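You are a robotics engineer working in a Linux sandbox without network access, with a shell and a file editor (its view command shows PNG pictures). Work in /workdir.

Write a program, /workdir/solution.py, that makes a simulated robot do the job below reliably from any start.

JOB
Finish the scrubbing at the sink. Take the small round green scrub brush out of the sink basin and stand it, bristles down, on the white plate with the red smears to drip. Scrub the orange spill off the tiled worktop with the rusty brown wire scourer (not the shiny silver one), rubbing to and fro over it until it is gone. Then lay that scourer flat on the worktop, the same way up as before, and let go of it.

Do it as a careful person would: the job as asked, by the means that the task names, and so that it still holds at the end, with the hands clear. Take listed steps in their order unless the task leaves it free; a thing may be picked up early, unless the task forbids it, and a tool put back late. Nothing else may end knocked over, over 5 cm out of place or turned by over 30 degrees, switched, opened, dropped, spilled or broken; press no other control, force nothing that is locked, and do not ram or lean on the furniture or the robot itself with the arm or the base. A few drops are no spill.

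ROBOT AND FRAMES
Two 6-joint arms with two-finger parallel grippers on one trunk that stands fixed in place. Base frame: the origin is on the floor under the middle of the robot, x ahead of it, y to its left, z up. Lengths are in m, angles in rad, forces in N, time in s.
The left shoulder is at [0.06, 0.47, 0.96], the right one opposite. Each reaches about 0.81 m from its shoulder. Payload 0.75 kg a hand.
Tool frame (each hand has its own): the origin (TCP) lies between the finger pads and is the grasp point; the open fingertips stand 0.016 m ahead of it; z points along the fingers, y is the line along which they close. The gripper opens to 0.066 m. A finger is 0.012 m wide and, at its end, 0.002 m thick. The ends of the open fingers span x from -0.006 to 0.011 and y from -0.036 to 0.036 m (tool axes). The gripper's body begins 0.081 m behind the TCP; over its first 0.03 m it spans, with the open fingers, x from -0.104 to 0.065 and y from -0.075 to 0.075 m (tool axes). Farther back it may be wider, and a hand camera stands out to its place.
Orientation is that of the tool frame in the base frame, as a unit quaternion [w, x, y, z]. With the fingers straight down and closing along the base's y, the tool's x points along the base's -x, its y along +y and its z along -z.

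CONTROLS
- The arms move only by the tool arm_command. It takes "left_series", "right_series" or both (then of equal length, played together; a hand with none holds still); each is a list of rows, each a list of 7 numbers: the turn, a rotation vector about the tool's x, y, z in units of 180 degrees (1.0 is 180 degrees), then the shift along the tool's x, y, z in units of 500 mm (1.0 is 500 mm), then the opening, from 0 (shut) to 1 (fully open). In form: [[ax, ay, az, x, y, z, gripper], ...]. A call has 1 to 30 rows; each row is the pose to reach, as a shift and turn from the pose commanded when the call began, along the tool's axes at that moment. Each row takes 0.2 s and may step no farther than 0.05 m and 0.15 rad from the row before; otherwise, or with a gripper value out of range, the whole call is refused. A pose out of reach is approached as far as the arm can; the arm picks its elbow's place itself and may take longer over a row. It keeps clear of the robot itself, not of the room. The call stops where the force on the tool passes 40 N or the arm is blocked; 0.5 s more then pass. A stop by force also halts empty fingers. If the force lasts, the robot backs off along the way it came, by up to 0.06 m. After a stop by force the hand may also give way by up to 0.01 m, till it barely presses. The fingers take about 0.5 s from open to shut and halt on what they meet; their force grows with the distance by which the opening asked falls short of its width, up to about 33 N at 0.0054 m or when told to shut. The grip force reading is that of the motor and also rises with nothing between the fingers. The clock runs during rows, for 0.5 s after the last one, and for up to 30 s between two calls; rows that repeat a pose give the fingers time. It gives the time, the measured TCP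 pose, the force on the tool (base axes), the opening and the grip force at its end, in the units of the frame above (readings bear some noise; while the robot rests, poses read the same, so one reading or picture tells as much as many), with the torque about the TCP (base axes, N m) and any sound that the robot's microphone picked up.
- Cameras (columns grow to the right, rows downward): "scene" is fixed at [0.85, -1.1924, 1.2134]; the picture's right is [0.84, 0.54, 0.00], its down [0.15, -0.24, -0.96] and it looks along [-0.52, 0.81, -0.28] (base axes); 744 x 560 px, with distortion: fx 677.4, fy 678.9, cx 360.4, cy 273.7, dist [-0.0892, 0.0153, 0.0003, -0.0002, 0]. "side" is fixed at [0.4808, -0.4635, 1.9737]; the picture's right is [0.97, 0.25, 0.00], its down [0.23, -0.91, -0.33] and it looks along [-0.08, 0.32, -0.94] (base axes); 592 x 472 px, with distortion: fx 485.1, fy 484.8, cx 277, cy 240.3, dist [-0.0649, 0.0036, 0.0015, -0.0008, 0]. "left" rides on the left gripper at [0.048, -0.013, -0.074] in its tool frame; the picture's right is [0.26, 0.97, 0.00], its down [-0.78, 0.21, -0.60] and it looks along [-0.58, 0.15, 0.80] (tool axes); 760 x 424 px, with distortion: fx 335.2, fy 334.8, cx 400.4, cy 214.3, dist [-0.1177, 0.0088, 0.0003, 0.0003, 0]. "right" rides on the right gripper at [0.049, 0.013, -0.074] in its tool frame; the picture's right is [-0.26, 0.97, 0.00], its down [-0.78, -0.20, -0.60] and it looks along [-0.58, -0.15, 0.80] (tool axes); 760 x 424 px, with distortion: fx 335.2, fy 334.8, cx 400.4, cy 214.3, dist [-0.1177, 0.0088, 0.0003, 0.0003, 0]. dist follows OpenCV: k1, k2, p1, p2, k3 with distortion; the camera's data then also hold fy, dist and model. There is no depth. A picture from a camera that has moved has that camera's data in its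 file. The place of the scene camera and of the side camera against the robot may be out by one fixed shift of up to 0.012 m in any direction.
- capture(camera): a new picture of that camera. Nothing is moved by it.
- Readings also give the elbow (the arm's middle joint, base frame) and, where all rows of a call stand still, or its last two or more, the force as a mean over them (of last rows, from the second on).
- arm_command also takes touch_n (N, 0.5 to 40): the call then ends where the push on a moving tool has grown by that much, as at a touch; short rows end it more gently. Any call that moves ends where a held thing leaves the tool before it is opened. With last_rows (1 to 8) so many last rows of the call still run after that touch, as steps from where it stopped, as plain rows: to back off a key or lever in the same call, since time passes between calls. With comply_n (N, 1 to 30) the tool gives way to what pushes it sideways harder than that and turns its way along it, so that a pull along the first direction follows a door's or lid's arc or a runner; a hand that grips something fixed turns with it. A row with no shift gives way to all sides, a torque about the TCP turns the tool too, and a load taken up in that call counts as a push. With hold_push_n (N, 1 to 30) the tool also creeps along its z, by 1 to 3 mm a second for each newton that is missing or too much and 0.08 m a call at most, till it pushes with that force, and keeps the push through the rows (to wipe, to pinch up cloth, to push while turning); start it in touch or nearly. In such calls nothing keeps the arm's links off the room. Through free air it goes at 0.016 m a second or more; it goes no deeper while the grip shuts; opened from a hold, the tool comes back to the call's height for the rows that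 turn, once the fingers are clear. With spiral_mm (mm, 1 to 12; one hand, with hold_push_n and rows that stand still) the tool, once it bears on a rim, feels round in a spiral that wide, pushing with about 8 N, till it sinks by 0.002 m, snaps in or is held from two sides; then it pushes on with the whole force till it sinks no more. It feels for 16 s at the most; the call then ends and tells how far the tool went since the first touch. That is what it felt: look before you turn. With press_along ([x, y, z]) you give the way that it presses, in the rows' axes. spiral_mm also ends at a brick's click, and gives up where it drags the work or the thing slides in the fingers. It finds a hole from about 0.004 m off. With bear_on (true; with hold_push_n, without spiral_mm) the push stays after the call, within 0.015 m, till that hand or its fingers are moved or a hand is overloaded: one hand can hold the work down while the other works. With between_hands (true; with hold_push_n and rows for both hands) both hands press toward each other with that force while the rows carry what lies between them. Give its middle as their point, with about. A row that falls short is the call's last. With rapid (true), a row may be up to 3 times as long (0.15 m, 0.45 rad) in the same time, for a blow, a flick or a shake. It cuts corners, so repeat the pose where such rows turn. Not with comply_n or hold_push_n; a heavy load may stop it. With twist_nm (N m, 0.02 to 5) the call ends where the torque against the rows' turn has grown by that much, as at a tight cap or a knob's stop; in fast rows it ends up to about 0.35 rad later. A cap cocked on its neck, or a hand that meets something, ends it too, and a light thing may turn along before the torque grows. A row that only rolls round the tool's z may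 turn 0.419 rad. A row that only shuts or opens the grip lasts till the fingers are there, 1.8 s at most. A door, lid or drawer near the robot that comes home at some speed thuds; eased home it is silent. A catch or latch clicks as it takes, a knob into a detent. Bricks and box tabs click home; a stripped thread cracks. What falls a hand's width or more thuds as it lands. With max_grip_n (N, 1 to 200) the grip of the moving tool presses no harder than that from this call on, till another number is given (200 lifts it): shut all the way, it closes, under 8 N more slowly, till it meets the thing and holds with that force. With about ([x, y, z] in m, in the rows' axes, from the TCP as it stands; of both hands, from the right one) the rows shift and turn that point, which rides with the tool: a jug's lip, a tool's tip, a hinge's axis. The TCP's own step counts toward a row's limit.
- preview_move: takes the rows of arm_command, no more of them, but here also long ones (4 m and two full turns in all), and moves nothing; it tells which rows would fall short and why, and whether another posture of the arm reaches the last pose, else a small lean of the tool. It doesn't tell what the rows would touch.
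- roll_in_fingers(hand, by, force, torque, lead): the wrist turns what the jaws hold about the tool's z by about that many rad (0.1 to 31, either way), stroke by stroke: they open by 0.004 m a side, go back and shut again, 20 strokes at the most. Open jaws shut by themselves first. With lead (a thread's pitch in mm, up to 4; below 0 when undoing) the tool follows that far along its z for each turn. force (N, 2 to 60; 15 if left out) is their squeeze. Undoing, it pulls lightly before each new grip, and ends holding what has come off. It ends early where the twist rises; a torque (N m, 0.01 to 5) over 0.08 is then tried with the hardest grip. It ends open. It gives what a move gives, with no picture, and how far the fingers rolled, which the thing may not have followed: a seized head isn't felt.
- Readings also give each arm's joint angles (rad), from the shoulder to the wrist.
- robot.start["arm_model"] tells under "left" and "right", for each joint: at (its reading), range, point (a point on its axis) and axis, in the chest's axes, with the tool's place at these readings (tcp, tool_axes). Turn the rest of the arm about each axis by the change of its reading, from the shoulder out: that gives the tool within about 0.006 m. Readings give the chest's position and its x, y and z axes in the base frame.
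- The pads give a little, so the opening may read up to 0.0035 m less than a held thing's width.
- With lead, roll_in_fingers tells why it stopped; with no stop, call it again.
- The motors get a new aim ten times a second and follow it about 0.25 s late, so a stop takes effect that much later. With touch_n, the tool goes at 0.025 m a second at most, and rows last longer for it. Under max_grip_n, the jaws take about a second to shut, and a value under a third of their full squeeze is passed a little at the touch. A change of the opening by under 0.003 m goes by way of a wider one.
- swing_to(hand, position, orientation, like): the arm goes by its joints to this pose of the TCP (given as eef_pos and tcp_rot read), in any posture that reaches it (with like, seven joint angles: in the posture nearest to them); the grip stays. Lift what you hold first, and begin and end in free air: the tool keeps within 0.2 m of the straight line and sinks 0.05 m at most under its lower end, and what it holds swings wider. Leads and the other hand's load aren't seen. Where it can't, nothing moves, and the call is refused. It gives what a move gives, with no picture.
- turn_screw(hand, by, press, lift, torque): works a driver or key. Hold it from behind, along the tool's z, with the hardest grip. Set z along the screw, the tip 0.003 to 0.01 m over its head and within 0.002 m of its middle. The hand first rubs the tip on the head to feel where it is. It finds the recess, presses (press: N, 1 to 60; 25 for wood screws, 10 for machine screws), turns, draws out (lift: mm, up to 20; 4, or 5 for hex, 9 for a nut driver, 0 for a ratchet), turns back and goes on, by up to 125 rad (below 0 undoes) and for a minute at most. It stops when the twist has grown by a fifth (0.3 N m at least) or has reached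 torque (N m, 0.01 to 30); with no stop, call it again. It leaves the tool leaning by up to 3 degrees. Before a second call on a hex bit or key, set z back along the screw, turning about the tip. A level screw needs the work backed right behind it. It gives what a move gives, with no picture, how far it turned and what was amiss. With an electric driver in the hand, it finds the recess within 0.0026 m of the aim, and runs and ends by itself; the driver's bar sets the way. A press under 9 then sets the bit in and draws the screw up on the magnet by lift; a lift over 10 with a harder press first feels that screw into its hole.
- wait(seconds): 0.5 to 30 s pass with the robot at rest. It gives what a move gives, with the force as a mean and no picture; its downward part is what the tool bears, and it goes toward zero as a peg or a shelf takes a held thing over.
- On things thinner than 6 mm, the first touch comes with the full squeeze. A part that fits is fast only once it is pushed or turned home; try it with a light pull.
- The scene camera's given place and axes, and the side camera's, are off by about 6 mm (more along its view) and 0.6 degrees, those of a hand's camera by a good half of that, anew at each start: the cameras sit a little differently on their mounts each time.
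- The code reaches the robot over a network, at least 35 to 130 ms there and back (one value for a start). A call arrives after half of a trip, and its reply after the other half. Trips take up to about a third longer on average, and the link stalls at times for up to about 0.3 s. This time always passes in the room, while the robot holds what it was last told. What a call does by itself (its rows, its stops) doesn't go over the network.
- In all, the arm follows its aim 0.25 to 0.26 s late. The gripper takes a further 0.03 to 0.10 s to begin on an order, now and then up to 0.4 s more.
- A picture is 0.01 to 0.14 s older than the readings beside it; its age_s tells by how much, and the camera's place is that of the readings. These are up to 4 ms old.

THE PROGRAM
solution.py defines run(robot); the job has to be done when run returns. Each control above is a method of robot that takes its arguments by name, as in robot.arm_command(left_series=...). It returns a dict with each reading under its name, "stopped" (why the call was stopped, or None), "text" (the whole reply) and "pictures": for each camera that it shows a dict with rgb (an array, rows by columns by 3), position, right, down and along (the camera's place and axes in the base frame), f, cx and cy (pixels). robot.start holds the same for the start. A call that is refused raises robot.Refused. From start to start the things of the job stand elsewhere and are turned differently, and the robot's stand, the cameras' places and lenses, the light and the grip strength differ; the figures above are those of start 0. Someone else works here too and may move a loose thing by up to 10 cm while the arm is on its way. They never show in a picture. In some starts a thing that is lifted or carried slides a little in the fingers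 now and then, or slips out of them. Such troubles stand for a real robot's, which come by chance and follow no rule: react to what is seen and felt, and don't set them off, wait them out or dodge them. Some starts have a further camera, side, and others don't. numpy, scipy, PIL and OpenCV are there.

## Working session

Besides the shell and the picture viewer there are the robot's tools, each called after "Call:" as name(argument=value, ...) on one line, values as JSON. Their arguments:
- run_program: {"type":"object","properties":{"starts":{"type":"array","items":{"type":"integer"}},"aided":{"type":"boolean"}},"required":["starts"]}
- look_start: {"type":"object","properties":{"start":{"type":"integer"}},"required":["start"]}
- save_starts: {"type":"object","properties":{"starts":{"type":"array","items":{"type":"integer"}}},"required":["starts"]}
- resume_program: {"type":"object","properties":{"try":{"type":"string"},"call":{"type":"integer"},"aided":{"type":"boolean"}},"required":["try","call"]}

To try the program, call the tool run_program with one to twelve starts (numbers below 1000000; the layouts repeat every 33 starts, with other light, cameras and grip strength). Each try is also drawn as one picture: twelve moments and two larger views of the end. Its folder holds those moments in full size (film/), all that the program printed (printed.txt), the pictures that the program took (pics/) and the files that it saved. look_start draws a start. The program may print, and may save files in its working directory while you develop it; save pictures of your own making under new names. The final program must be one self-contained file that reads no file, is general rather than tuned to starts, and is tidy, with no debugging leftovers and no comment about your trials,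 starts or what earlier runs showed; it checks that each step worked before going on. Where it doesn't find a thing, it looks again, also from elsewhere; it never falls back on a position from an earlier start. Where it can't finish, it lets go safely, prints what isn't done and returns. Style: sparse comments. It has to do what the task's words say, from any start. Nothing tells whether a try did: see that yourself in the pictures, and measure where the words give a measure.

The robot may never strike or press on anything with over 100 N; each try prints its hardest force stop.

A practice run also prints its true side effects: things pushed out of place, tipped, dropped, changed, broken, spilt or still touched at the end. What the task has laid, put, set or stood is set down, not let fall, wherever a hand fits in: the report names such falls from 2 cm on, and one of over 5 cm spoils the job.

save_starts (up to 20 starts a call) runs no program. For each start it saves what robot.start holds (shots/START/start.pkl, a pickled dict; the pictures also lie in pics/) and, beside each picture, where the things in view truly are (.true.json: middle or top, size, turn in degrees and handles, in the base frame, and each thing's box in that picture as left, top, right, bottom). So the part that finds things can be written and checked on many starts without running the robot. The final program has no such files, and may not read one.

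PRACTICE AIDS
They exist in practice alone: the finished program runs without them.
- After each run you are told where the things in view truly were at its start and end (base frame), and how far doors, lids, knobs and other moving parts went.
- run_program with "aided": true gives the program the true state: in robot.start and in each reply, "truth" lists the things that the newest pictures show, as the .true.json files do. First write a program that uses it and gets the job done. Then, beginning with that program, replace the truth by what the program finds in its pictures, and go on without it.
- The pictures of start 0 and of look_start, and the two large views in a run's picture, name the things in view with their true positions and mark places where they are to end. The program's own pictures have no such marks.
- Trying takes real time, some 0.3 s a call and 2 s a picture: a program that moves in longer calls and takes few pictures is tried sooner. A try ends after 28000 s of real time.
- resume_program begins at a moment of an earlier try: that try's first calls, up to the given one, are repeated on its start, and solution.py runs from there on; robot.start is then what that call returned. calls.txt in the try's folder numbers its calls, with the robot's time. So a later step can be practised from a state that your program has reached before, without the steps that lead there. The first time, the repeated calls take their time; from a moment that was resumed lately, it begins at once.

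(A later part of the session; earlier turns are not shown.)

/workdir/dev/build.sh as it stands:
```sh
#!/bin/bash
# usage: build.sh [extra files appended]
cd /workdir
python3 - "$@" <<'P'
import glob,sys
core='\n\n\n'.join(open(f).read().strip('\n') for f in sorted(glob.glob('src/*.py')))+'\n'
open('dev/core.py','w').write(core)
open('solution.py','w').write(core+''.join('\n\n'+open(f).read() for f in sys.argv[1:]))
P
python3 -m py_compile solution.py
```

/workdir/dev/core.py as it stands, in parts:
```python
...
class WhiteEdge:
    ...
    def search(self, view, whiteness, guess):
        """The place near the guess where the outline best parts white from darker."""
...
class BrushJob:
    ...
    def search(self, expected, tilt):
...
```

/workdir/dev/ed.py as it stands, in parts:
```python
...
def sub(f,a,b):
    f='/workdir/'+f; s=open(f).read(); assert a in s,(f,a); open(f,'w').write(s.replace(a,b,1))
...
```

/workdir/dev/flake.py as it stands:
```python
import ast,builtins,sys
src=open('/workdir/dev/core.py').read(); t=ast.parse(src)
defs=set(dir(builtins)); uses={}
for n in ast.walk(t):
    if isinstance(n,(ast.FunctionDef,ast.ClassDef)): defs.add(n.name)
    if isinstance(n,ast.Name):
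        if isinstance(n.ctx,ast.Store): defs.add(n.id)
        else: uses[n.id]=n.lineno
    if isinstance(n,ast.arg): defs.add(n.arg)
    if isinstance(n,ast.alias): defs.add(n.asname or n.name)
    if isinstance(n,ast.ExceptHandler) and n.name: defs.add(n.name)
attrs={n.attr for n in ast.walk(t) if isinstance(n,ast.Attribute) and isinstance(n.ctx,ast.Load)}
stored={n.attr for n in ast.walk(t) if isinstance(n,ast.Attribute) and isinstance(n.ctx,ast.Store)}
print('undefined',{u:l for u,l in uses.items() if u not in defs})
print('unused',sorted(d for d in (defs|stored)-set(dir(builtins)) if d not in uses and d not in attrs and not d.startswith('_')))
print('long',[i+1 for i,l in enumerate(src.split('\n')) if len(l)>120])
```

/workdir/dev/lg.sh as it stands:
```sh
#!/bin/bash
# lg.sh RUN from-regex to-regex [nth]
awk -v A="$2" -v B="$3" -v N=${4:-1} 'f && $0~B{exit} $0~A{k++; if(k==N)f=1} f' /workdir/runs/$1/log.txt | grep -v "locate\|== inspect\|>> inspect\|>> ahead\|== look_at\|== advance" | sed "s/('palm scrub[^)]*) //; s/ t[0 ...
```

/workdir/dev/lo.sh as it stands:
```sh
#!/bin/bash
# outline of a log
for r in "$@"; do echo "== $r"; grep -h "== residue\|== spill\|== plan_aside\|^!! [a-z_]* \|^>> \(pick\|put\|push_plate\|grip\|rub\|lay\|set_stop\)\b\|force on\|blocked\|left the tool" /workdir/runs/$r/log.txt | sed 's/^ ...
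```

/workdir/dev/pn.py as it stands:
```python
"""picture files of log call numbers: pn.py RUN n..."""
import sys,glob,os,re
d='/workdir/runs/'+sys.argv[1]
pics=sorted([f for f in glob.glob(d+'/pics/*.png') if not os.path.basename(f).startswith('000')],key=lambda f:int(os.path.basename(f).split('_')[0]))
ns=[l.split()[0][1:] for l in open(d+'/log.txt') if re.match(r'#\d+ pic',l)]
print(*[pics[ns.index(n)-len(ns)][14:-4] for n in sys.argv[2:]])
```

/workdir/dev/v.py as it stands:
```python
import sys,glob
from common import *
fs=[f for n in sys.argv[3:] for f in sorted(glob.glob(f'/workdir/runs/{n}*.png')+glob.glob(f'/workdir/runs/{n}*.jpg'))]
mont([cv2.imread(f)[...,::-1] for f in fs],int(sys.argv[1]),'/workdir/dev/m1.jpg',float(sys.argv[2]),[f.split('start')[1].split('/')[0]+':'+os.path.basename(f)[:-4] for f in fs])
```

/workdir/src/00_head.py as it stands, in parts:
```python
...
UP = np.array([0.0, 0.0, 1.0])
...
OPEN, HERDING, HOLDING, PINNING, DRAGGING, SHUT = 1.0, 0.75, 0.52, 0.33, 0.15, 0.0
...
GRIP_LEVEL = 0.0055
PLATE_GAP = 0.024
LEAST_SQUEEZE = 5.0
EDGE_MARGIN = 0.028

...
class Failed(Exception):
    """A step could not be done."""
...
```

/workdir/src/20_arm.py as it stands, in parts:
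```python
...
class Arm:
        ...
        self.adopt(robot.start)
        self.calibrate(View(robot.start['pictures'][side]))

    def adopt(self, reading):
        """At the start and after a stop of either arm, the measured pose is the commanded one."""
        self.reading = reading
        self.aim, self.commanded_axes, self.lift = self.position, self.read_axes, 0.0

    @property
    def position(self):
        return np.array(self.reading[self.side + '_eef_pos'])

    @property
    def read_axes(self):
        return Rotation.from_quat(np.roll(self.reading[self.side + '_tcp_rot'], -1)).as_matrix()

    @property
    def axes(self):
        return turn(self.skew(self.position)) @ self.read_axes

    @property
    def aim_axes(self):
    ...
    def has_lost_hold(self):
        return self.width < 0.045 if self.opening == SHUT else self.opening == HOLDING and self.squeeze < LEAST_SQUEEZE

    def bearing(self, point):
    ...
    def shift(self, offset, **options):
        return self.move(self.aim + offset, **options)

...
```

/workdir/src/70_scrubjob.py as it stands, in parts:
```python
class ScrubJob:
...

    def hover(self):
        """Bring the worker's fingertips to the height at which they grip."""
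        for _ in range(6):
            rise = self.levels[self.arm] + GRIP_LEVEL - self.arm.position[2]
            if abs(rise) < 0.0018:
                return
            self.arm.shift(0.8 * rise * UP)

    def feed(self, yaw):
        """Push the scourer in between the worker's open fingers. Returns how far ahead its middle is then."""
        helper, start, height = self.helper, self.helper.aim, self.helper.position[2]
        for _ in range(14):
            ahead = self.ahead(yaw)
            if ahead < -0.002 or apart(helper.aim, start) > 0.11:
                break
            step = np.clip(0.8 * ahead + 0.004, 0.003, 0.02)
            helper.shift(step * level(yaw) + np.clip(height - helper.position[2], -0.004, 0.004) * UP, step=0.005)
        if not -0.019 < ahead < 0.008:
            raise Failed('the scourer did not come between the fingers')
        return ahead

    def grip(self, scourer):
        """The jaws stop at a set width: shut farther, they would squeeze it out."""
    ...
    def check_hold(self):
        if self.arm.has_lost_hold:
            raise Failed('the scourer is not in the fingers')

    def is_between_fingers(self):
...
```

```bash
cd /workdir/dev; for r in ../runs/07[0-9]_* ../runs/080_* ../runs/06[0-9]_*; do n=$(grep -c "then': 0.52} stopped" $r/log.txt 2>/dev/null); m=$(grep -c "then': 0.52}" $r/log.txt 2>/dev/null); k=$(grep -c "left the tool" $r/log.txt 2>/dev/null); [ "$m" != "0" ] && echo -n "$(basename $r):$n/$m/$k "; done
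```

```text
070_start120:1/9/8 070_start129:0/7/0 070_start130:1/9/1 070_start131:1/6/0 070_start132:27/35/33 070_start134:2/10/2 071_start109:1/7/1 071_start114:8/14/8 071_start125:1/4/1 071_start129:2/8/2 071_start130:1/7/1 071_start131:0/6/0 071_start132:12/18/20 071_start133:0/6/0 071_start134:1/7/1 071_start136:1/7/1 072_start141:0/1/0 072_start142:0/1/0 072_start143:0/2/4 072_start144:0/1/0 072_start145:0/1/0 072_start147:0/1/0 072_start149:0/1/0 072_start150:0/1/0 072_start158:0/1/0 072_start159:0/1/0 072_start169:0/1/0 073_start141:// 074_start131:0/2/0 074_start132:1/3/1 074_start133:0/2/0 074_start134:0/1/0 074_start136:0/2/0 074_start141:0/2/0 080_start151:0/1/0 080_start152:0/2/0 080_start153:44/46/67 080_start154:0/1/1 080_start155:0/1/0 080_start156:0/2/5 080_start157:0/1/0 080_start158:0/1/6 080_start160:0/2/7 080_start161:1/2/1 080_start162:1/2/1 
```

```bash
cd /workdir/dev; ./lg.sh 080_start152 ">> set_stop" ">> lay" 1;  ./lg.sh 080_start156 ">> set_stop" ">> lay" 1; ./lg.sh 080_start160 ">> set_stop" ">> lay" 1
```

```text
>> set_stop 1.085 | left S[.321 .18 .92]) f[.3199 .1754] A.03604
#151 r n21 [.2738 .0846 .9564] y62 t53 lag [-.7 -6.6 -11.7] Fz 1.6 
>> sight [.3192 .1758] | right S[.321 .18 .92])
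 == sight_scourer [.3314 .1687]
 == sight [.3314 .1687]
>> lower_tips [.3057 .1201] .016
#153 r n2 [.2992 .1055 .9444] y62 t53 lag [-1.5 -5.1 -12.2] Fz 2.1 w .022 .1 {'then': .33} 
#154 r n1 [.3009 .1111 .9512] y62 t54 lag [-1.4 -4.6 -12.5] Fz 3.0 w .022 .0 
#155 r n2 [.3028 .1144 .9396] y62 t55 lag [.5 -1.3 -4.5] Fz 5.5 w .022 .1 
#156 r n1 [.3029 .1138 .9303] y62 t55 lag [.6 -1.9 -5.7] Fz 5.3 w .022 .1 
>> feed 1.085 | left S[.321 .18 .92]) f[.3202 .1749] A.03695
#158 r n4 [.3103 .1283 .924] y62 t55 lag [-1.3 -5.1 -12.0] Fz 1.7 w .022 .1 | left S[.322 .182 .92]) f[.3211 .1769] A.03472
#160 r n5 [.3175 .1478 .9258] y62 t54 lag [-3.4 -3.3 -14.2] Fz .6 w .022 .1 | left S[.328 .196 .921]) f[.3278 .1948] A.01704
#162 r n4 [.3244 .1636 .9282] y62 t54 lag [-4.8 -3.1 -15.8] Fz .0 w .022 .1 | left S[.334 .206 .922]) f[.3342 .2072] A.005628
#164 r n2 [.3284 .1719 .9306] y62 t54 lag [-4.7 -2.3 -15.5] Fz -1.2 w .022 .1 | left S[.34 .218 .923]) f[.3401 .2225] A-.01056
 == feed -.01056
#166 l n1 [.3387 .213 .9277] y62 t-17 lag [2.6 1.8 5.5] Fz .4 w .0365 12.5 {'then': .52} 
#167 r n3 [.3229 .1511 .925] y62 t54 lag [1.4 -1.0 -21.1] Fz -4.3 w .022 .2 
#168 r n4 [.311 .1251 .9697] y62 t54 lag [3.5 -.5 -16.4] Fz -3.7 w .0657 .1 {'then': 1.0} 
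#169 l n3 [.3349 .2124 .9248] y62 t-0 lag [-1.2 1.2 2.6] Fz .2 w .0365 11.9 
>> scrub
#170 r n10 [.2712 -.1167 1.1137] y65 t10 lag [-2.6 -.2 -11.9] Fz -9.7 w .0657 .0 | right S[.339 .214 .925])
>> rub .041
#172 l n20 [.2987 .14 .9233] y-54 t0 lag [1.5 3.5 2.6] Fz .0 w .0365 12.2 
#173 l n28 [.2986 .1381 .922] y-54 t0 lag [1.4 1.6 3.8] Fz 2.9 w .0365 11.6 
#174 l n1 [.2977 .1159 .9238] y-56 t0 lag [-.1 4.1 2.1] Fz -.8 w .0365 11.5 
#175 l n30 [.329 .1352 .9213] y-52 t0 lag [1.8 2.0 2.1] Fz .5 w .0365 11.8 
#176 l n2 [.3013 .1144 .9215] y-56 t0 lag [3.5 2.6 2.3] Fz -.5 w .0365 12.0 
#177 l n1 [.3118 .0975 .9255] y-56 t0 lag [-.4 .8 2.8] Fz .2 w .0578 4.1 
!! rub the scourer is not in the fingers
!! scrub the scourer is not in the fingers
>> let_go
>> is_between_fingers | left S[.314 .095 .924]) f[.3226 .0914 .9255]
 == is_between_fingers True

>> set_stop .9822 | left S[.321 .178 .921]) f[.3175 .1837] A.03851
#135 r n21 [.2711 .0943 .9635] y56 t53 lag [-.9 -4.8 -4.6] Fz 2.1 
>> sight [.3251 .1787] | right S[.321 .178 .921])
 == sight_scourer [.3249 .1789]
 == sight [.3249 .1789]
>> lower_tips [.2944 .1331] .016
#137 r n2 [.2868 .1212 .9522] y56 t54 lag [-1.6 -3.0 -4.4] Fz .8 w .022 .1 {'then': .33} 
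#138 r n3 [.289 .1253 .9384] y56 t54 lag [.6 1.1 2.5] Fz 4.9 w .022 .1 
#139 r n1 [.2892 .1254 .9311] y56 t54 lag [.8 1.2 2.0] Fz 4.1 w .022 .0 
>> feed .9822 | left S[.321 .178 .921]) f[.3176 .1838] A.03891
#141 r n4 [.2977 .1388 .9241] y56 t54 lag [-1.8 -2.1 -5.0] Fz 2.0 w .022 .1 | left S[.322 .179 .921]) f[.3184 .185] A.03738
#143 r n5 [.3128 .1532 .9258] y56 t53 lag [2.2 -4.3 -7.3] Fz 1.2 w .0219 .2 | left S[.331 .193 .921]) f[.3295 .1993] A.02089
#145 r n5 [.3278 .1684 .9291] y56 t53 lag [6.1 -5.7 -8.0] Fz .5 w .0215 .0 | left S[.342 .208 .922]) f[.3433 .2168] A.0001558
#147 r n1 [.3317 .1706 .9313] y55 t53 lag [7.7 -7.0 -7.8] Fz 1.0 w .0215 .1 | left S[.343 .212 .923]) f[.3453 .2189] A-.002672
 == feed -.002672
#149 l n1 [.3488 .2176 .9252] y56 t-16 lag [1.7 5.0 -.3] Fz -.7 w .0365 11.7 {'then': .52} 
#150 r n3 [.3157 .1551 .9285] y56 t53 lag [5.6 -1.7 -10.6] Fz -3.8 w .022 .0 
#151 r n4 [.2974 .1329 .9694] y56 t54 lag [3.9 1.1 -9.7] Fz -4.5 {'then': 1.0} 
#152 l n3 [.3474 .2156 .9248] y56 t0 lag [.3 3.0 -.7] Fz -.4 w .0364 11.6 
>> scrub
#153 r n10 [.2749 -.1166 1.1223] y65 t11 lag [.2 .7 -3.3] Fz -9.8 | right S[.34 .203 .92])
>> rub .041
#155 l n20 [.3111 .1391 .9225] y-53 t0 lag [4.4 5.9 2.8] Fz 3.5 w .036 12.4 
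#156 l n28 [.3142 .138 .9214] y-53 t1 lag [7.5 4.8 4.2] Fz 4.0 w .0363 12.9 
#157 l n1 [.3119 .1139 .9219] y-55 t0 lag [4.7 5.2 1.2] Fz 1.9 w .036 12.2 
#158 l n30 [.3877 .1767 .9198] y-41 t0 lag [50.9 45.9 1.6] Fz 5.0 w .0382 11.9 stopped in row 24 (left hand): the held 
#159 l n10 [.388 .1771 .92] y-41 t0 lag [80.8 68.4 1.8] Fz .1 w .0381 10.9 stopped in row 2 (left hand): the held thing
#160 l n10 [.389 .1783 .9201] y-41 t0 lag [81.8 69.6 1.9] Fz .1 w .0507 4.7 stopped in row 2 (left hand): the held thin
!! rub the scourer is not in the fingers
!! scrub the scourer is not in the fingers
>> let_go
>> is_between_fingers | left S[.382 .173 .919]) f[.3947 .1794 .9201]
 == is_between_fingers True

>> set_stop -.6879 | right S[.358 .018 .921]) f[.3481 .0298] A.03417
#111 l n15 [.2718 .0947 .9706] y-39 t55 lag [-2.4 4.2 2.5] Fz .8 
>> sight [.3481 .0297] | left S[.358 .018 .921])
 == sight_scourer [.3459 .0269]
 == sight [.3459 .0269]
>> lower_tips [.3034 .0618] .016
#113 l n2 [.2938 .0724 .9599] y-39 t55 lag [-1.3 3.8 3.3] Fz 1.4 w .0215 .0 {'then': .33} 
#114 l n1 [.2945 .0682 .9516] y-39 t54 lag [-1.9 3.4 3.4] Fz 2.1 w .0215 .1 
#115 l n3 [.297 .0622 .9386] y-40 t55 lag [.6 -2.6 10.4] Fz 5.4 w .0215 .1 
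#116 l n1 [.2971 .0622 .9318] y-40 t55 lag [.7 -2.6 10.7] Fz 5.1 w .0215 .1 
>> feed -.6879 | right S[.358 .018 .921]) f[.348 .0297] A.03439
#118 l n4 [.3107 .0543 .9252] y-40 t55 lag [-1.2 2.2 4.1] Fz 1.0 w .0215 .0 | right S[.358 .018 .921]) f[.3479 .0299] A.03451
#120 l n5 [.3259 .0418 .9285] y-40 t55 lag [-1.4 2.4 3.4] Fz 1.6 w .0215 .0 | right S[.361 .014 .921]) f[.3517 .0252] A.02859
#122 l n5 [.3397 .0285 .9312] y-40 t54 lag [-3.1 1.8 2.8] Fz 2.0 w .0215 .1 | right S[.372 .004 .922]) f[.3639 .013] A.01467
#124 l n4 [.3513 .0186 .9312] y-40 t54 lag [-3.6 1.9 2.2] Fz 3.1 w .0215 .0 | right S[.381 -.003 .922]) f[.375 .0051] A.00714
#126 l n2 [.3584 .013 .9323] y-40 t54 lag [-4.0 2.5 2.7] Fz 3.0 w .0215 .1 | right S[.386 -.007 .923]) f[.3809 .001] A.003893
#128 l n2 [.3636 .0086 .9318] y-40 t54 lag [-4.3 2.6 2.7] Fz 3.2 w .0215 .2 | right S[.392 -.011 .922]) f[.3875 -.0039] A-.003807
 == feed -.003807
#130 r n1 [.3817 .0033 .9323] y-40 t-17 lag [4.9 -3.8 3.2] Fz .5 w .0351 8.6 {'then': .52} 
#131 l n3 [.3505 .0195 .9342] y-40 t55 lag [1.9 -2.4 5.1] Fz -4.3 w .0215 .1 
#132 l n4 [.3273 .0391 .976] y-40 t55 lag [1.9 -1.8 6.9] Fz -3.9 w .0655 .1 {'then': 1.0} 
#133 r n3 [.3775 .0068 .9315] y-39 t-1 lag [.7 -.3 2.4] Fz -5.0 w .0355 9.0 
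>> scrub
#134 l n11 [.3228 .1322 1.1039] y-72 t12 lag [-1.5 1.5 2.1] Fz -11.1 w .0655 .0 | left S[.396 -.014 .923])
>> rub .041
#136 r n20 [.2983 -.089 .9258] y58 t1 lag [3.0 1.2 6.1] Fz 3.6 w .0351 8.4 
#137 r n1 [.3011 -.0827 .9242] y58 t0 lag [.5 -1.0 4.5] Fz 1.9 w .0331 10.6 
#138 r n8 [.3017 -.0829 .9244] y58 t1 lag [1.1 -1.2 7.2] Fz 1.8 w .0425 .0 stopped in row 1 (right hand): the held thin
!! rub the scourer is not in the fingers
!! scrub the scourer is not in the fingers
>> let_go
>> is_between_fingers | right S[.317 -.085 .919]) f[.3197 -.0739 .9244]
 == is_between_fingers True
```

```bash
cd /workdir/dev; cat > gs.py <<'EOF'
import re,sys,glob
for pre in sys.argv[1:]:
  for d in sorted(glob.glob(f'/workdir/runs/{pre}*')):
    try: L=open(d+'/log.txt').read().split('\n')
    except: continue
    idx=[i for i,l in enumerate(L) if l.startswith('>> grip')]+[len(L)]
    for a,b in zip(idx,idx[1:]):
        S=L[a:b]
        f=[i for i,l in enumerate(S) if '== feed' in l]
        if not f: continue
        f=f[0]; ahead=float(S[f].split()[-1])
        side=S[f+1].split()[1]
        P=lambda l:(eval(re.search(r'\[[^]]*\]',l)[0])[2], eval(re.search(r'lag (\[[^]]*\])',l)[1])[2], *map(float,re.search(r' w (\S+) (\S+)',l).groups()))
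        mv=[(i,P(l)) for i,l in enumerate(S) if re.match(r'#\d+ %s n'%side,l)]
        h=max(i for i,l in enumerate(S[:f]) if "'then': 0.75" in l)
        lev=min(p[0] for i,p in mv if h-4<i<h)
        pre_=[p for i,p in mv if i<f][-1]
        j=[p for i,p in mv if i>f][0]
        last=max(i for i,l in enumerate(S) if "'then': 0.52" in l)
        aft=[p for i,p in mv if i>last][0]
        nl=sum('left the tool' in l for l in S)
        print(d[-12:],side,'hover %.1f lag %.1f | at grip %.1f lag %.1f | ahead %.1f sq %.1f after %.1f | stops %d'%((pre_[0]-lev)*1e3,pre_[1],(j[0]-lev)*1e3,j[1],ahead*1e3,j[3],aft[3],nl),'LOST' if any('not in the fingers' in l for l in S) else '')
EOF
python3 gs.py 072 074 080
```

```text
072_start141 l hover 4.2 lag 1.3 | at grip 6.1 lag 3.2 | ahead -2.3 sq 11.5 after 10.5 | stops 0 
072_start142 l hover 6.3 lag 4.7 | at grip 6.5 lag 4.9 | ahead -5.0 sq 12.5 after 11.7 | stops 0 
072_start143 r hover 4.8 lag -3.7 | at grip 11.2 lag 2.7 | ahead -16.3 sq 9.2 after 8.9 | stops 3 LOST
072_start143 r hover 4.8 lag -5.2 | at grip 12.1 lag 2.1 | ahead -2.2 sq 14.2 after 10.7 | stops 1 
072_start144 l hover 6.2 lag 4.6 | at grip 4.3 lag 2.7 | ahead -2.9 sq 11.3 after 11.0 | stops 0 
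072_start145 r hover 4.6 lag -0.8 | at grip -0.9 lag -6.3 | ahead -3.3 sq 11.1 after 10.7 | stops 0 
072_start147 l hover 6.7 lag 6.7 | at grip 4.1 lag 4.1 | ahead -5.1 sq 11.7 after 11.4 | stops 0 
072_start149 l hover 4.4 lag 5.7 | at grip 0.8 lag 2.1 | ahead -4.3 sq 12.9 after 12.3 | stops 0 
072_start150 r hover 7.2 lag 7.7 | at grip 0.4 lag 0.9 | ahead -2.7 sq 12.1 after 11.0 | stops 0 
072_start158 l hover 5.6 lag -6.2 | at grip 11.2 lag -0.6 | ahead -5.4 sq 11.6 after 11.8 | stops 0 
072_start159 l hover 3.8 lag -4.1 | at grip 7.1 lag -0.8 | ahead -4.5 sq 12.2 after 11.5 | stops 0 
072_start169 l hover 5.5 lag 4.0 | at grip 5.0 lag 3.5 | ahead -2.1 sq 12.5 after 11.8 | stops 0 
074_start131 r hover 4.0 lag 2.5 | at grip 5.1 lag 3.6 | ahead -6.7 sq 12.8 after 12.8 | stops 0 
074_start131 r hover 4.1 lag 1.0 | at grip 5.8 lag 2.7 | ahead -14.1 sq 9.3 after 10.4 | stops 0 
074_start132 r hover 4.4 lag -2.0 | at grip 4.3 lag -2.1 | ahead -10.7 sq 10.7 after 12.7 | stops 1 
074_start132 r hover 6.5 lag 10.4 | at grip 2.2 lag 6.1 | ahead -7.6 sq 11.6 after 10.9 | stops 0 
074_start133 l hover 6.1 lag 6.8 | at grip 3.8 lag 4.5 | ahead -2.4 sq 11.4 after 11.2 | stops 0 
074_start133 l hover 6.4 lag 7.6 | at grip 3.1 lag 4.3 | ahead -7.5 sq 11.6 after 11.1 | stops 0 
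074_start134 r hover 4.7 lag -14.1 | at grip 11.2 lag -7.6 | ahead -2.8 sq 12.1 after 11.9 | stops 0 
074_start136 l hover 5.4 lag 3.9 | at grip 5.0 lag 3.5 | ahead -9.4 sq 12.1 after 11.5 | stops 0 
074_start136 l hover 5.5 lag 3.9 | at grip 5.5 lag 3.9 | ahead -7.6 sq 11.4 after 11.7 | stops 0 
074_start141 l hover 4.0 lag 2.4 | at grip 4.4 lag 2.8 | ahead -5.2 sq 11.8 after 10.8 | stops 0 
074_start141 l hover 4.3 lag 2.7 | at grip 6.0 lag 4.4 | ahead -12.1 sq 12.5 after 12.3 | stops 0 
080_start151 r hover 5.9 lag -7.0 | at grip 11.8 lag -1.1 | ahead -4.0 sq 10.7 after 10.6 | stops 0 
080_start152 l hover 6.9 lag 5.4 | at grip 7.0 lag 5.5 | ahead -10.6 sq 12.5 after 11.9 | stops 0 LOST
080_start152 l hover 5.0 lag 6.1 | at grip 3.3 lag 4.4 | ahead -3.9 sq 11.4 after 11.3 | stops 0 
080_start153 r hover 4.4 lag -8.0 | at grip 11.6 lag -0.8 | ahead -2.6 sq 5.1 after 9.4 | stops 21 LOST
080_start153 r hover 5.9 lag -6.0 | at grip 12.9 lag 1.0 | ahead -3.3 sq 4.6 after 11.9 | stops 31 LOST
080_start153 r hover 4.8 lag -8.1 | at grip 13.6 lag 0.7 | ahead -5.2 sq 5.2 after 7.3 | stops 15 LOST
080_start154 l hover 6.0 lag 6.8 | at grip 1.7 lag 2.5 | ahead -5.9 sq 12.7 after 11.5 | stops 1 
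080_start155 l hover 5.3 lag 5.7 | at grip 3.5 lag 3.9 | ahead -5.2 sq 12.0 after 11.7 | stops 0 
080_start156 l hover 4.0 lag -1.8 | at grip 5.5 lag -0.3 | ahead -2.7 sq 11.7 after 11.6 | stops 4 LOST
080_start156 l hover 4.3 lag 5.9 | at grip 0.2 lag 1.8 | ahead -4.4 sq 10.8 after 10.7 | stops 0 
080_start157 l hover 5.4 lag 3.9 | at grip 4.4 lag 2.9 | ahead -4.5 sq 11.4 after 11.5 | stops 0 
080_start158 l hover 4.7 lag -4.2 | at grip 9.6 lag 0.7 | ahead -8.2 sq 11.6 after 11.6 | stops 6 
080_start160 r hover 4.0 lag -5.4 | at grip 12.6 lag 3.2 | ahead -3.8 sq 8.6 after 9.0 | stops 7 LOST
080_start160 r hover 7.0 lag 5.5 | at grip 11.8 lag 10.3 | ahead -4.7 sq 12.3 after 11.5 | stops 0 
080_start161 r hover 4.0 lag -9.1 | at grip 10.6 lag -2.5 | ahead -7.0 sq 5.7 after 10.6 | stops 1 
080_start162 r hover 4.0 lag -7.4 | at grip 16.2 lag 4.8 | ahead -3.4 sq 7.4 after 8.6 | stops 1 
```

```bash
cd /workdir/dev; ./lg.sh 080_start153 "^#302" ">> seek" 1 | cut -c1-150; ./lg.sh 080_start160 ">> lay" ">> sight" 1; ./lo.sh 080_start158
```

```text
#302 r n1 [.3568 .0017 .9435] y-47 t-1 lag [1.1 -2.1 11.8] Fz -4.9 w .0352 11.2 stopped in row 1 (right hand): the held
#303 r n1 [.3563 .002 .9419] y-47 t-0 lag [.6 -1.8 10.2] Fz .8 w .0352 8.4 
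>> scrub
#304 l n11 [.3585 .153 1.1045] y-80 t12 lag [-2.9 1.3 2.7] Fz -10.7 | left S[.35 .003 .922])
>> rub .041
#306 r n20 [.3048 -.0871 .9324] y56 t2 lag [-.3 5.5 13.6] Fz 6.9 w .0358 10.0 
#307 r n1 [.3081 -.0828 .9312] y57 t2 lag [-2.5 1.4 12.4] Fz 5.4 w .0352 10.3 
#308 r n8 [.3185 -.0874 .9294] y56 t2 lag [7.9 -3.2 13.1] Fz 5.0 w .0358 10.4 
#309 r n3 [.3617 -.1315 .9286] y47 t2 lag [-4.7 8.9 13.8] Fz 7.3 w .0355 10.3 
#310 r n1 [.367 -.1288 .9275] y47 t1 lag [-6.2 4.3 12.7] Fz 5.8 w .0358 11.0 
#311 r n12 [.3817 -.1381 .9258] y46 t2 lag [8.5 -5.0 13.5] Fz 9.1 w .0358 11.1 
#312 r n4 [.3177 -.0619 .9256] y58 t2 lag [10.2 -4.9 14.8] Fz 6.0 w .0358 12.0 
#313 r n30 [.3532 -.084 .9241] y53 t2 lag [10.1 -3.6 15.8] Fz 6.7 w .0358 12.0 
#314 r n2 [.3188 -.0603 .9239] y58 t2 lag [11.3 -3.3 15.6] Fz 9.2 w .0358 11.6 
#315 r n1 [.3184 -.0404 .9238] y59 t1 lag [5.0 -5.0 15.1] Fz 4.2 w .0358 11.4 
#316 r n30 [.3621 -.0643 .9219] y53 t2 lag [11.3 -4.8 15.7] Fz 11.1 w .0358 11.6 
#317 r n2 [.3282 -.04 .9215] y58 t2 lag [14.8 -4.6 15.3] Fz 15.2 w .0358 12.0 
#318 r n1 [.3315 -.0234 .922] y59 t2 lag [5.4 -5.6 13.0] Fz 4.5 w .0358 11.2 
#319 r n28 [.3424 -.0235 .9218] y58 t2 lag [16.3 -5.7 15.3] Fz 9.7 w .0358 12.4 
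#320 r n1 [.3442 -.0021 .9228] y58 t1 lag [5.3 -1.7 13.8] Fz 2.5 w .0358 10.3 
#321 r n20 [.3502 -.0045 .9215] y58 t2 lag [11.3 -4.1 15.0] Fz 4.6 w .0358 11.1 
#322 r n1 [.3582 .0123 .9227] y58 t1 lag [4.4 -3.5 13.4] Fz .7 w .0355 11.0 
#323 r n20 [.3698 .008 .9213] y57 t2 lag [16.0 -7.8 14.5] Fz 13.8 w .0358 11.6 
#324 r n2 [.3792 .0224 .9232] y57 t7 lag [-1.8 -1.7 13.4] Fz 2.2 w .0355 10.4 
#325 r n16 [.3974 .0158 .9216] y55 t8 lag [16.4 -8.3 14.3] Fz 15.4 w .0358 11.5 
#326 r n6 [.3203 -.1037 .9247] y54 t2 lag [.1 6.6 14.7] Fz 6.5 w .0358 11.2 
#327 r n1 [.322 -.1027 .924] y54 t2 lag [-2.1 1.5 14.0] Fz 5.1 w .0358 11.2 
#328 r n20 [.3328 -.1053 .9228] y53 t2 lag [8.7 -1.1 15.3] Fz 9.0 w .0358 11.9 
#329 r n4 [.3857 -.1693 .9224] y42 t2 lag [-4.9 9.5 13.4] Fz 10.2 w .0358 11.1 
#330 r n1 [.3894 -.1676 .9223] y42 t2 lag [-6.7 6.6 13.3] Fz 6.6 w .0358 11.8 
#331 r n8 [.4005 -.1728 .9231] y41 t2 lag [4.4 1.4 16.6] Fz 9.5 w .0358 11.3 
#332 r n3 [.4563 -.14 .9212] y39 t2 lag [-3.8 4.2 13.5] Fz 5.3 w .0362 7.8 
#333 r n28 [.4516 -.1165 .9189] y42 t2 lag [-8.5 27.7 13.7] Fz 7.0 w .0336 .2 stopped in row 3 (right hand): the held t
!! rub the scourer is not in the fingers
!! scrub the scourer is not in the fingers
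>> let_go
>> is_between_fingers | right S[.298 -.209 .779]) fNone
 == is_between_fingers False
#335 r n1 [.4499 -.1158 .9192] y42 t2 lag [-1.7 .7 .3] Fz 6.6 w .0653 .1 {'then': 1.0} 
#336 r n4 [.4543 -.1248 .9745] y41 t1 lag [2.7 -8.3 -4.4] Fz -9.3 
 == let_go [.4543 -.1248 .9745]

>> lay
#140 r n20 [.302 -.0812 .9261] y58 t1 lag [-66.7 -88.4 6.4] Fz 5.3 w .0394 7.0 stopped in row 2 (right hand): the held 
#141 r n20 [.3039 -.0784 .923] y54 t0 lag [-64.8 -85.6 3.3] Fz 3.4 w .039 7.8 stopped in row 3 (right hand): the held t
#142 r n19 [.3095 -.0701 .923] y44 t1 lag [-59.2 -77.3 3.3] Fz 2.4 w .0394 7.0 stopped in row 4 (right hand): the held 
#143 r n17 [.3137 -.0651 .9242] y38 t1 lag [-55.0 -72.3 4.5] Fz 2.6 w .0367 7.7 stopped in row 3 (right hand): the held
#144 r n16 [.3152 -.0613 .9237] y35 t1 lag [-53.5 -68.5 4.0] Fz 3.3 w .0367 7.8 stopped in row 3 (right hand): the held
#145 r n15 [.3273 -.0468 .9231] y19 t0 lag [-41.4 -54.0 3.4] Fz 3.6 w .0363 7.8 stopped in row 5 (right hand): the held
#146 r n12 [.3653 .006 .9306] y-39 t-0 lag [-3.4 -1.2 10.9] Fz -6.0 w .0355 7.5 
#147 r n1 [.3657 .006 .9302] y-39 t-0 lag [-3.0 -1.2 10.5] Fz 4.2 {'then': 1.0} 
#148 r n5 [.3666 .0075 .9286] y-39 t-26 lag [-2.1 .3 8.9] Fz 2.2 
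#149 l n11 [.3327 .0261 .9937] y-39 t55 lag [1.5 -.2 8.6] Fz 6.2 w .0655 .0 
== 080_start158
spill [.400 .204] contrast .36 2600 False; spill [.392 .217] contrast .36 3045 True; pick; put; pick; put; R3290h5 [-.000 .000]; push_plate[.576 .225]; R3314h0 [.000 -.002]; grip; set_stop; rub0.041; #152 l STOP(left the tool); #153 l STOP(left the tool); #154 l STOP(left the tool); #155 l STOP(left the tool); #156 l STOP(left the tool); #157 l STOP(left the tool); A [.292 .268]; R0h0 ; lay; R0h0 ; 
```

```bash
cd /workdir/dev; cat > gs2.py <<'EOF'
import re,sys,glob,numpy as np
for pre in sys.argv[1:]:
  for d in sorted(glob.glob(f'/workdir/runs/{pre}*')):
    try: L=open(d+'/log.txt').read().split('\n')
    except: continue
    idx=[i for i,l in enumerate(L) if l.startswith('>> scrub')]
    for a in idx:
        b=next((i for i in range(a,len(L)) if L[i].startswith(('>> let_go','>> lay'))),len(L))
        S=L[a:b]
        W=[tuple(map(float,re.search(r' w (\S+) (\S+)',l).groups())) for l in S if re.match(r'#\d+ . n',l)]
        W=np.array([w for w in W if w[0]<0.06])
        if len(W)<2: continue
        nl=sum('left the tool' in l for l in S)
        print(d.split('/')[-1].replace('start',''),'n%d F %.1f %.1f %.1f w %.1f %.1f st%d'%(len(W),W[0,1],W[:,1].min(),np.median(W[:,1]),W[:,0].min()*1e3,W[:,0].max()*1e3,nl),'LOST' if any('not in the fingers' in l for l in S) else '')
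EOF
python3 gs2.py 06 072 074 080 | paste - - | column -t -s$'\t'
```

```text
bash: column: command not found
```

```bash
cd /workdir/dev; python3 gs2.py 06 072 074 080 | paste - -
```

```text
072_141 n23 F 11.8 10.9 11.3 w 36.1 36.5 st0 	072_142 n26 F 11.4 11.0 11.8 w 36.4 36.8 st0 
072_143 n15 F 9.3 4.3 9.3 w 35.3 47.9 st3 LOST	072_143 n21 F 10.9 10.1 10.9 w 35.6 36.0 st0 
072_144 n25 F 10.3 10.3 10.7 w 37.4 37.6 st0 	072_145 n31 F 10.9 10.0 10.9 w 36.7 37.1 st0 
072_147 n23 F 11.3 11.3 11.7 w 37.8 38.5 st0 	072_149 n24 F 12.5 11.8 12.4 w 37.0 37.0 st0 
072_150 n31 F 11.3 10.3 11.3 w 36.2 36.6 st0 	072_158 n29 F 11.8 10.3 12.2 w 35.3 36.4 st0 
072_159 n27 F 11.1 10.7 11.3 w 38.0 38.3 st0 	072_169 n27 F 11.5 11.4 11.9 w 36.5 36.7 st0 
080_151 n30 F 11.4 8.4 11.1 w 35.7 36.8 st0 	080_152 n6 F 12.2 4.1 11.7 w 36.5 57.8 st0 LOST
080_152 n22 F 11.3 10.7 11.2 w 36.1 36.5 st0 	080_153 n4 F 10.9 4.2 10.1 w 29.1 50.2 st2 LOST
080_153 n28 F 10.0 0.2 11.2 w 33.6 36.2 st1 LOST	080_154 n27 F 12.1 11.6 12.3 w 33.0 37.4 st1 
080_155 n23 F 11.5 11.1 11.5 w 37.2 37.2 st0 	080_156 n6 F 12.4 4.7 12.1 w 36.0 50.7 st3 LOST
080_156 n26 F 11.6 10.4 11.2 w 36.2 36.5 st0 	080_157 n33 F 11.6 10.4 11.2 w 36.4 36.4 st0 
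080_158 n33 F 12.1 5.4 11.5 w 35.6 50.0 st6 	080_160 n3 F 8.4 0.0 8.4 w 33.1 42.5 st1 LOST
080_160 n24 F 11.3 10.8 11.9 w 36.3 36.3 st0 	080_161 n33 F 10.9 10.7 11.7 w 35.7 36.0 st0 
080_162 n31 F 10.2 10.2 11.3 w 35.5 36.2 st0 	
```

```bash
cd /workdir; cp -r src old/src10; cd dev; cat ed.py; cat > p.py <<'EOF'
from ed import *
sub('20_arm.py', """        return self.width < 0.045 if self.opening == SHUT else self.opening == HOLDING and self.squeeze < LEAST_SQUEEZE
""", """        slack = self.opening == HOLDING and self.squeeze < LEAST_SQUEEZE
        return self.width < 0.045 and (slack or self.opening == SHUT)
""")
sub('00_head.py', "LEAST_SQUEEZE = 5.0\n", "LEAST_SQUEEZE, FIRM_SQUEEZE = 5.0, 8.5\n")
sub('70_scrubjob.py', '''        """Bring the worker's fingertips to the height at which they grip."""
        for _ in range(6):
            rise = self.levels[self.arm] + GRIP_LEVEL - self.arm.position[2]
            if abs(rise) < 0.0018:
                return
            self.arm.shift(0.8 * rise * UP)
''', '''        """Bring the worker's fingertips to the height at which they grip, with no strain left that would raise them."""
        arm = self.arm
        for _ in range(6):
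            if abs(self.too_high) < 0.0018:
                break
            arm.shift(-0.8 * self.too_high * UP)
        arm.shift(np.clip(arm.position[2] - arm.aim[2], -0.007, 0) * UP)
''')
sub('70_scrubjob.py', '''    def hover(self):
''', '''    @property
    def too_high(self):
        return self.arm.position[2] - self.levels[self.arm] - GRIP_LEVEL

    def hover(self):
''')
sub('70_scrubjob.py', '''-0.004, 0.004) * UP, step=0.005)
''', '''-0.004, 0.004) * UP, step=0.005)
            if self.too_high > 0.003:
                self.arm.shift(-0.003 * UP)
''')
sub('70_scrubjob.py', '''        if self.arm.has_lost_hold:
            raise Failed('the scourer is not in the fingers')
''', '''        if self.arm.squeeze < FIRM_SQUEEZE:
            raise Failed('the scourer is not firmly in the fingers')
''')
EOF
python3 p.py; ./build.sh dbg.py 2>&1 | tail -3; python3 flake.py; head -40 ../runs/080_start163/log.txt | cut -c1-150
```

```text
import re
def sub(f,a,b):
    f='/workdir/'+f; s=open(f).read(); assert a in s,(f,a); open(f,'w').write(s.replace(a,b,1))
def func(f,name,new):
    """Replace a def (top level or method) by new text."""
    f='/workdir/'+f; s=open(f).read()
    m=re.search(r'^( *)def '+name+r'\(.*?(?=\n+(?:^\1(?:def |@)|^(?:def |class )|\Z))',s,re.S|re.M); assert m,(f,name)
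    rest=s[m.end():]
    open(f,'w').write(s[:m.start()]+new.strip('\n')+(rest if new else rest.lstrip('\n')))
  File "<stdin>", line 4, in <module>
  File "<stdin>", line 4, in <genexpr>
FileNotFoundError: [Errno 2] No such file or directory: 'dbg.py'
undefined {}
unused []
long []
>> survey
>> park left
#1 l n15 t4.0 [0.3084, 0.4718, 1.0817] <y0 t1 l-1> lag [-1.6, 1.8, 1.7] F [12.9, -0.5, 6.9] w 0.0659 0.0  
>> seek_white right WhiteEdge chain 0.3 sink
#2 pic side ('palm scrub', [0.671, -0.392, 0.723], -51.0, 0) ('worn rusty', [0.371, 0.042, 0.92], -73.0, 0)
   == locate ([0.3807, -0.2202], 1)
>> look_at right [0.3807, -0.2202, 0.915] 0.3
#3 r n6 t6.1 [0.3172, -0.2435, 1.1153] <y37 t-6 l0> lag [-0.2, -2.1, -0.5] F [-0.3, -1.5, -9.5] w 0.0659 0.1  
#4 pic right ('palm scrub', [0.671, -0.392, 0.723], -51.0, 0) ('worn rusty', [0.371, 0.042, 0.92], -73.0, 0)
   == look_at View
   == locate ([0.3907, -0.2216], 0.9677)
   == seek_white ([0.3907, -0.2216], View)
   == locate ([0.5514, -0.0752], 1)
   == spill [0.4068, -0.0954] contrast 0.42 2081 False
>> find_spill [0.4068, -0.0954]
>> find_plate
>> seek_white right WhiteEdge [[0.5514, -0.0752], [0.4714, -0.0252], [0.5514, -0.1552]] 0.24 plate
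>> look_at right [0.5514, -0.0752, 0.915] 0.24
#5 r n8 t8.7 [0.4714, -0.117, 1.0399] <y39 t11 l-0> lag [-5.7, -1.5, -1.1] F [-18.6, -16.0, -8.8] w 0.0659 0.0  
#6 pic right ('palm scrub', [0.671, -0.392, 0.723], -51.0, 0) ('worn rusty', [0.371, 0.042, 0.92], -73.0, 0)
   == look_at View
   == locate ([0.552, -0.0688], 0.4333)
>> look_at right [0.552, -0.0688, 0.915] 0.24
#7 r n1 t9.8 [0.476, -0.1126, 1.0408] <y39 t12 l0> lag [-2.0, -3.0, -0.2] F [-21.1, -19.5, -12.4] w 0.0659 0.2  
#8 pic right ('palm scrub', [0.671, -0.392, 0.723], -51.0, 0) ('worn rusty', [0.371, 0.042, 0.92], -73.0, 0)
   == look_at View
   == locate ([0.5548, -0.0663], 0.4167)
>> look_at right [0.5548, -0.0663, 0.915] 0.24
#9 r n1 t10.9 [0.4786, -0.1093, 1.0407] <y39 t11 l-0> lag [-2.2, -2.2, -0.3] F [-20.9, -19.9, -12.1] w 0.0659 0.1  
#10 pic right ('palm scrub', [0.671, -0.392, 0.723], -51.0, 0) ('worn rusty', [0.371, 0.042, 0.92], -73.0, 0)
   == look_at View
   == locate ([0.5558, -0.0684], 0.4333)
>> look_at right [0.4714, -0.0252, 0.915] 0.24
#11 r n3 t12.3 [0.4146, -0.069, 1.0467] <y47 t6 l-1> lag [2.0, -2.6, -1.9] F [-19.2, -22.7, -12.9] w 0.0659 0.0  
#12 pic right ('palm scrub', [0.671, -0.392, 0.723], -51.0, 0) ('worn rusty', [0.371, 0.042, 0.92], -73.0, 0)
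   == look_at View
   == locate ([0.5496, -0.0693], 0.7833)
>> look_at right [0.5496, -0.0693, 0.915] 0.24
#13 r n3 t13.8 [0.4728, -0.1065, 1.0371] <y40 t11 l-0> lag [-2.9, 3.8, -3.9] F [23.5, 21.8, 10.3] w 0.0659 0.1  
#14 pic right ('palm scrub', [0.671, -0.392, 0.723], -51.0, 0) ('worn rusty', [0.371, 0.042, 0.92], -73.0, 0)Traceback (most recent call last):
  File "/workdir/dev/p.py", line 2, in <module>
    sub('20_arm.py', """        return self.width < 0.045 if self.opening == SHUT else self.opening == HOLDING and self.squeeze < LEAST_SQUEEZE
    ~~~^^^^^^^^^^^^^^^^^^^^^^^^^^^^^^^^^^^^^^^^^^^^^^^^^^^^^^^^^^^^^^^^^^^^^^^^^^^^^^^^^^^^^^^^^^^^^^^^^^^^^^^^^^^^^^^^^^^^^^^^^^^^^^^^^^^^^^^^
    """, """        slack = self.opening == HOLDING and self.squeeze < LEAST_SQUEEZE
    ^^^^^^^^^^^^^^^^^^^^^^^^^^^^^^^^^^^^^^^^^^^^^^^^^^^^^^^^^^^^^^^^^^^^^^^^^^^^^^^^
            return self.width < 0.045 and (slack or self.opening == SHUT)
            ^^^^^^^^^^^^^^^^^^^^^^^^^^^^^^^^^^^^^^^^^^^^^^^^^^^^^^^^^^^^^
    """)
    ^^^^
  File "/workdir/dev/ed.py", line 3, in sub
    f='/workdir/'+f; s=open(f).read(); assert a in s,(f,a); open(f,'w').write(s.replace(a,b,1))
                       ~~~~^^^
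FileNotFoundError: [Errno 2] No such file or directory: '/workdir/20_arm.py'
```

```bash
cd /workdir/dev; sed -i "s#sub('\([0-9]\)#sub('src/\1#" p.py; python3 p.py; cd ..; dev/build.sh dev/dbg.py; python3 dev/flake.py; cd dev; python3 v.py 2 1 $(python3 pn.py 080_start163 4 6 10 12)
```

```text
undefined {}
unused []
long []
```

View /workdir/dev/m1.jpg

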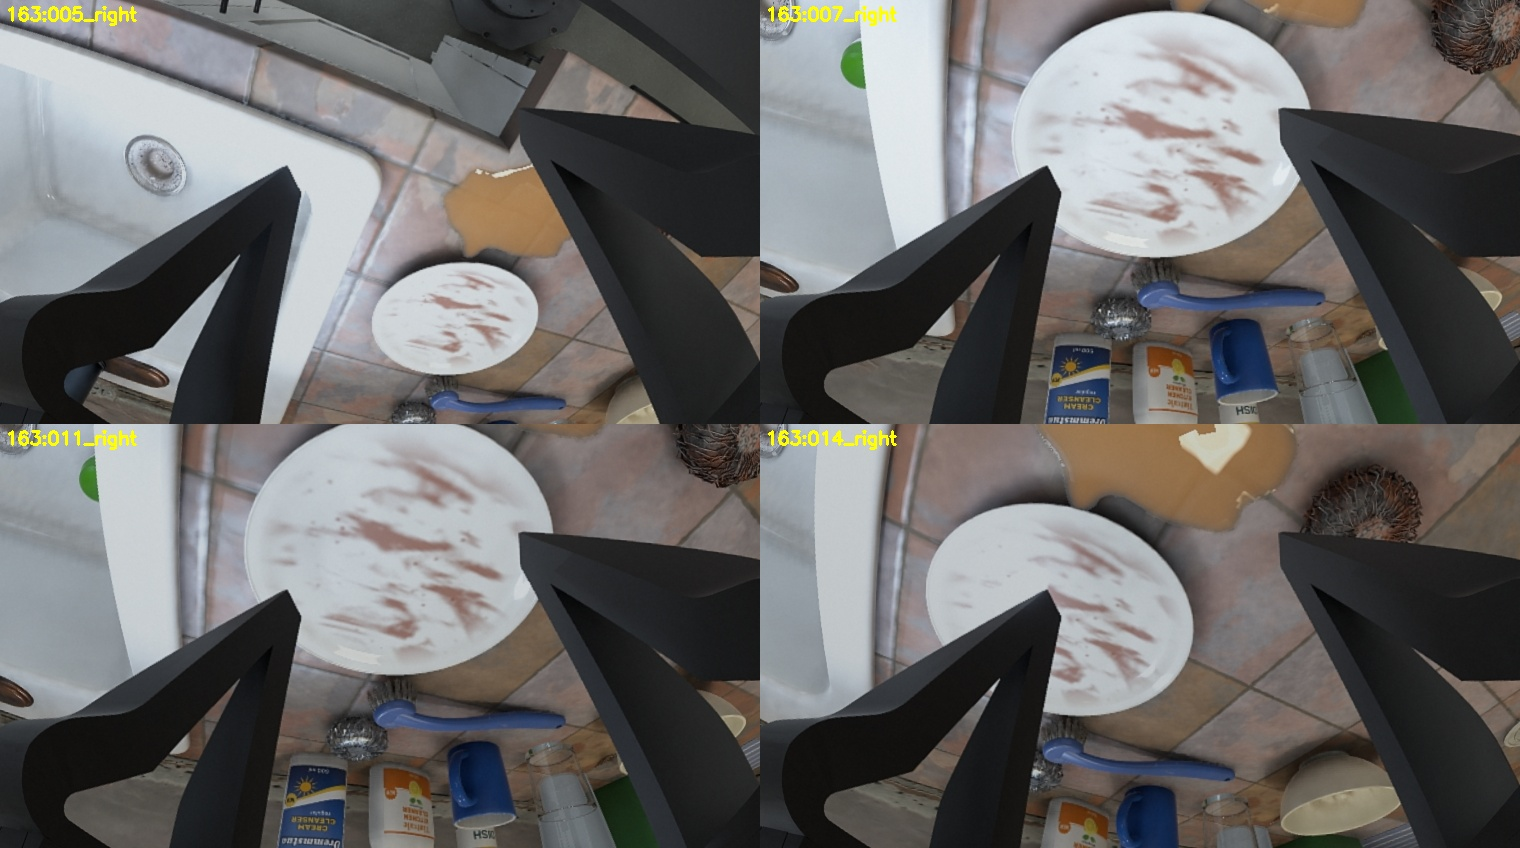

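```bash
cd /workdir/dev; cat helpers.py | head -60; ls ../runs/080_start163/pics | head -30; cat ../runs/080_start163/pics/007_right.json; tail -12 ../runs/080_start163/printed.txt
```

```text
from common import *
from core import *
CAM={'left':(np.array([0.0485,-0.0127,-0.0741]),np.array([[0.257,0.966,0],[-0.775,0.206,-0.597],[-0.577,0.154,0.802]])),
     'right':(np.array([0.0485,0.0127,-0.0741]),np.array([[-0.257,0.966,0],[-0.775,-0.206,-0.597],[-0.577,-0.154,0.802]]))}
def handview(f,shift=None,width=0.066):
    side='left' if 'left' in os.path.basename(f) else 'right'
    v=View(loadpic(f)); c,A=CAM[side]
    R=Rotation.from_matrix(v.axes.T@A).as_matrix(); p=v.position-R@c
    if shift is None: shift=camera_shift(v,p,R)
    if shift is None: shift=np.zeros(3)
    v.position=v.position+R@shift; v.hidden|=finger_mask(v,p,R,width); v.tool=(p,R); v.shift=shift; v.pivot=p; v.slack=0.035
    return v
STARTS=sorted(int(x) for x in os.listdir('/workdir/shots'))
000_left.json
000_left.png
000_right.json
000_right.png
000_scene.json
000_scene.png
000_side.json
000_side.png
002_side.json
002_side.png
005_right.json
005_right.png
007_right.json
007_right.png
009_right.json
009_right.png
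011_right.json
011_right.png
014_right.json
014_right.png
016_right.json
016_right.png
018_right.json
018_right.png
020_right.json
020_right.png
023_right.json
023_right.png
025_right.json
025_right.png
{"position": [0.4109, -0.143, 1.1001], "right": [-0.39, 0.9204, 0.0252], "down": [0.5966, 0.2319, 0.7683], "along": [0.7014, 0.3146, -0.6396], "f": 335.2, "cx": 400.4, "cy": 214.3, "fy": 334.8, "dist": [-0.1177, 0.0088, 0.0003, 0.0003, 0], "model": "radial", "age_s": 0.026}Not done: standing the brush on the plate, scrubbing the spill away (the plate was not found).
real 60 s; failures: ['the plate was not found']
```

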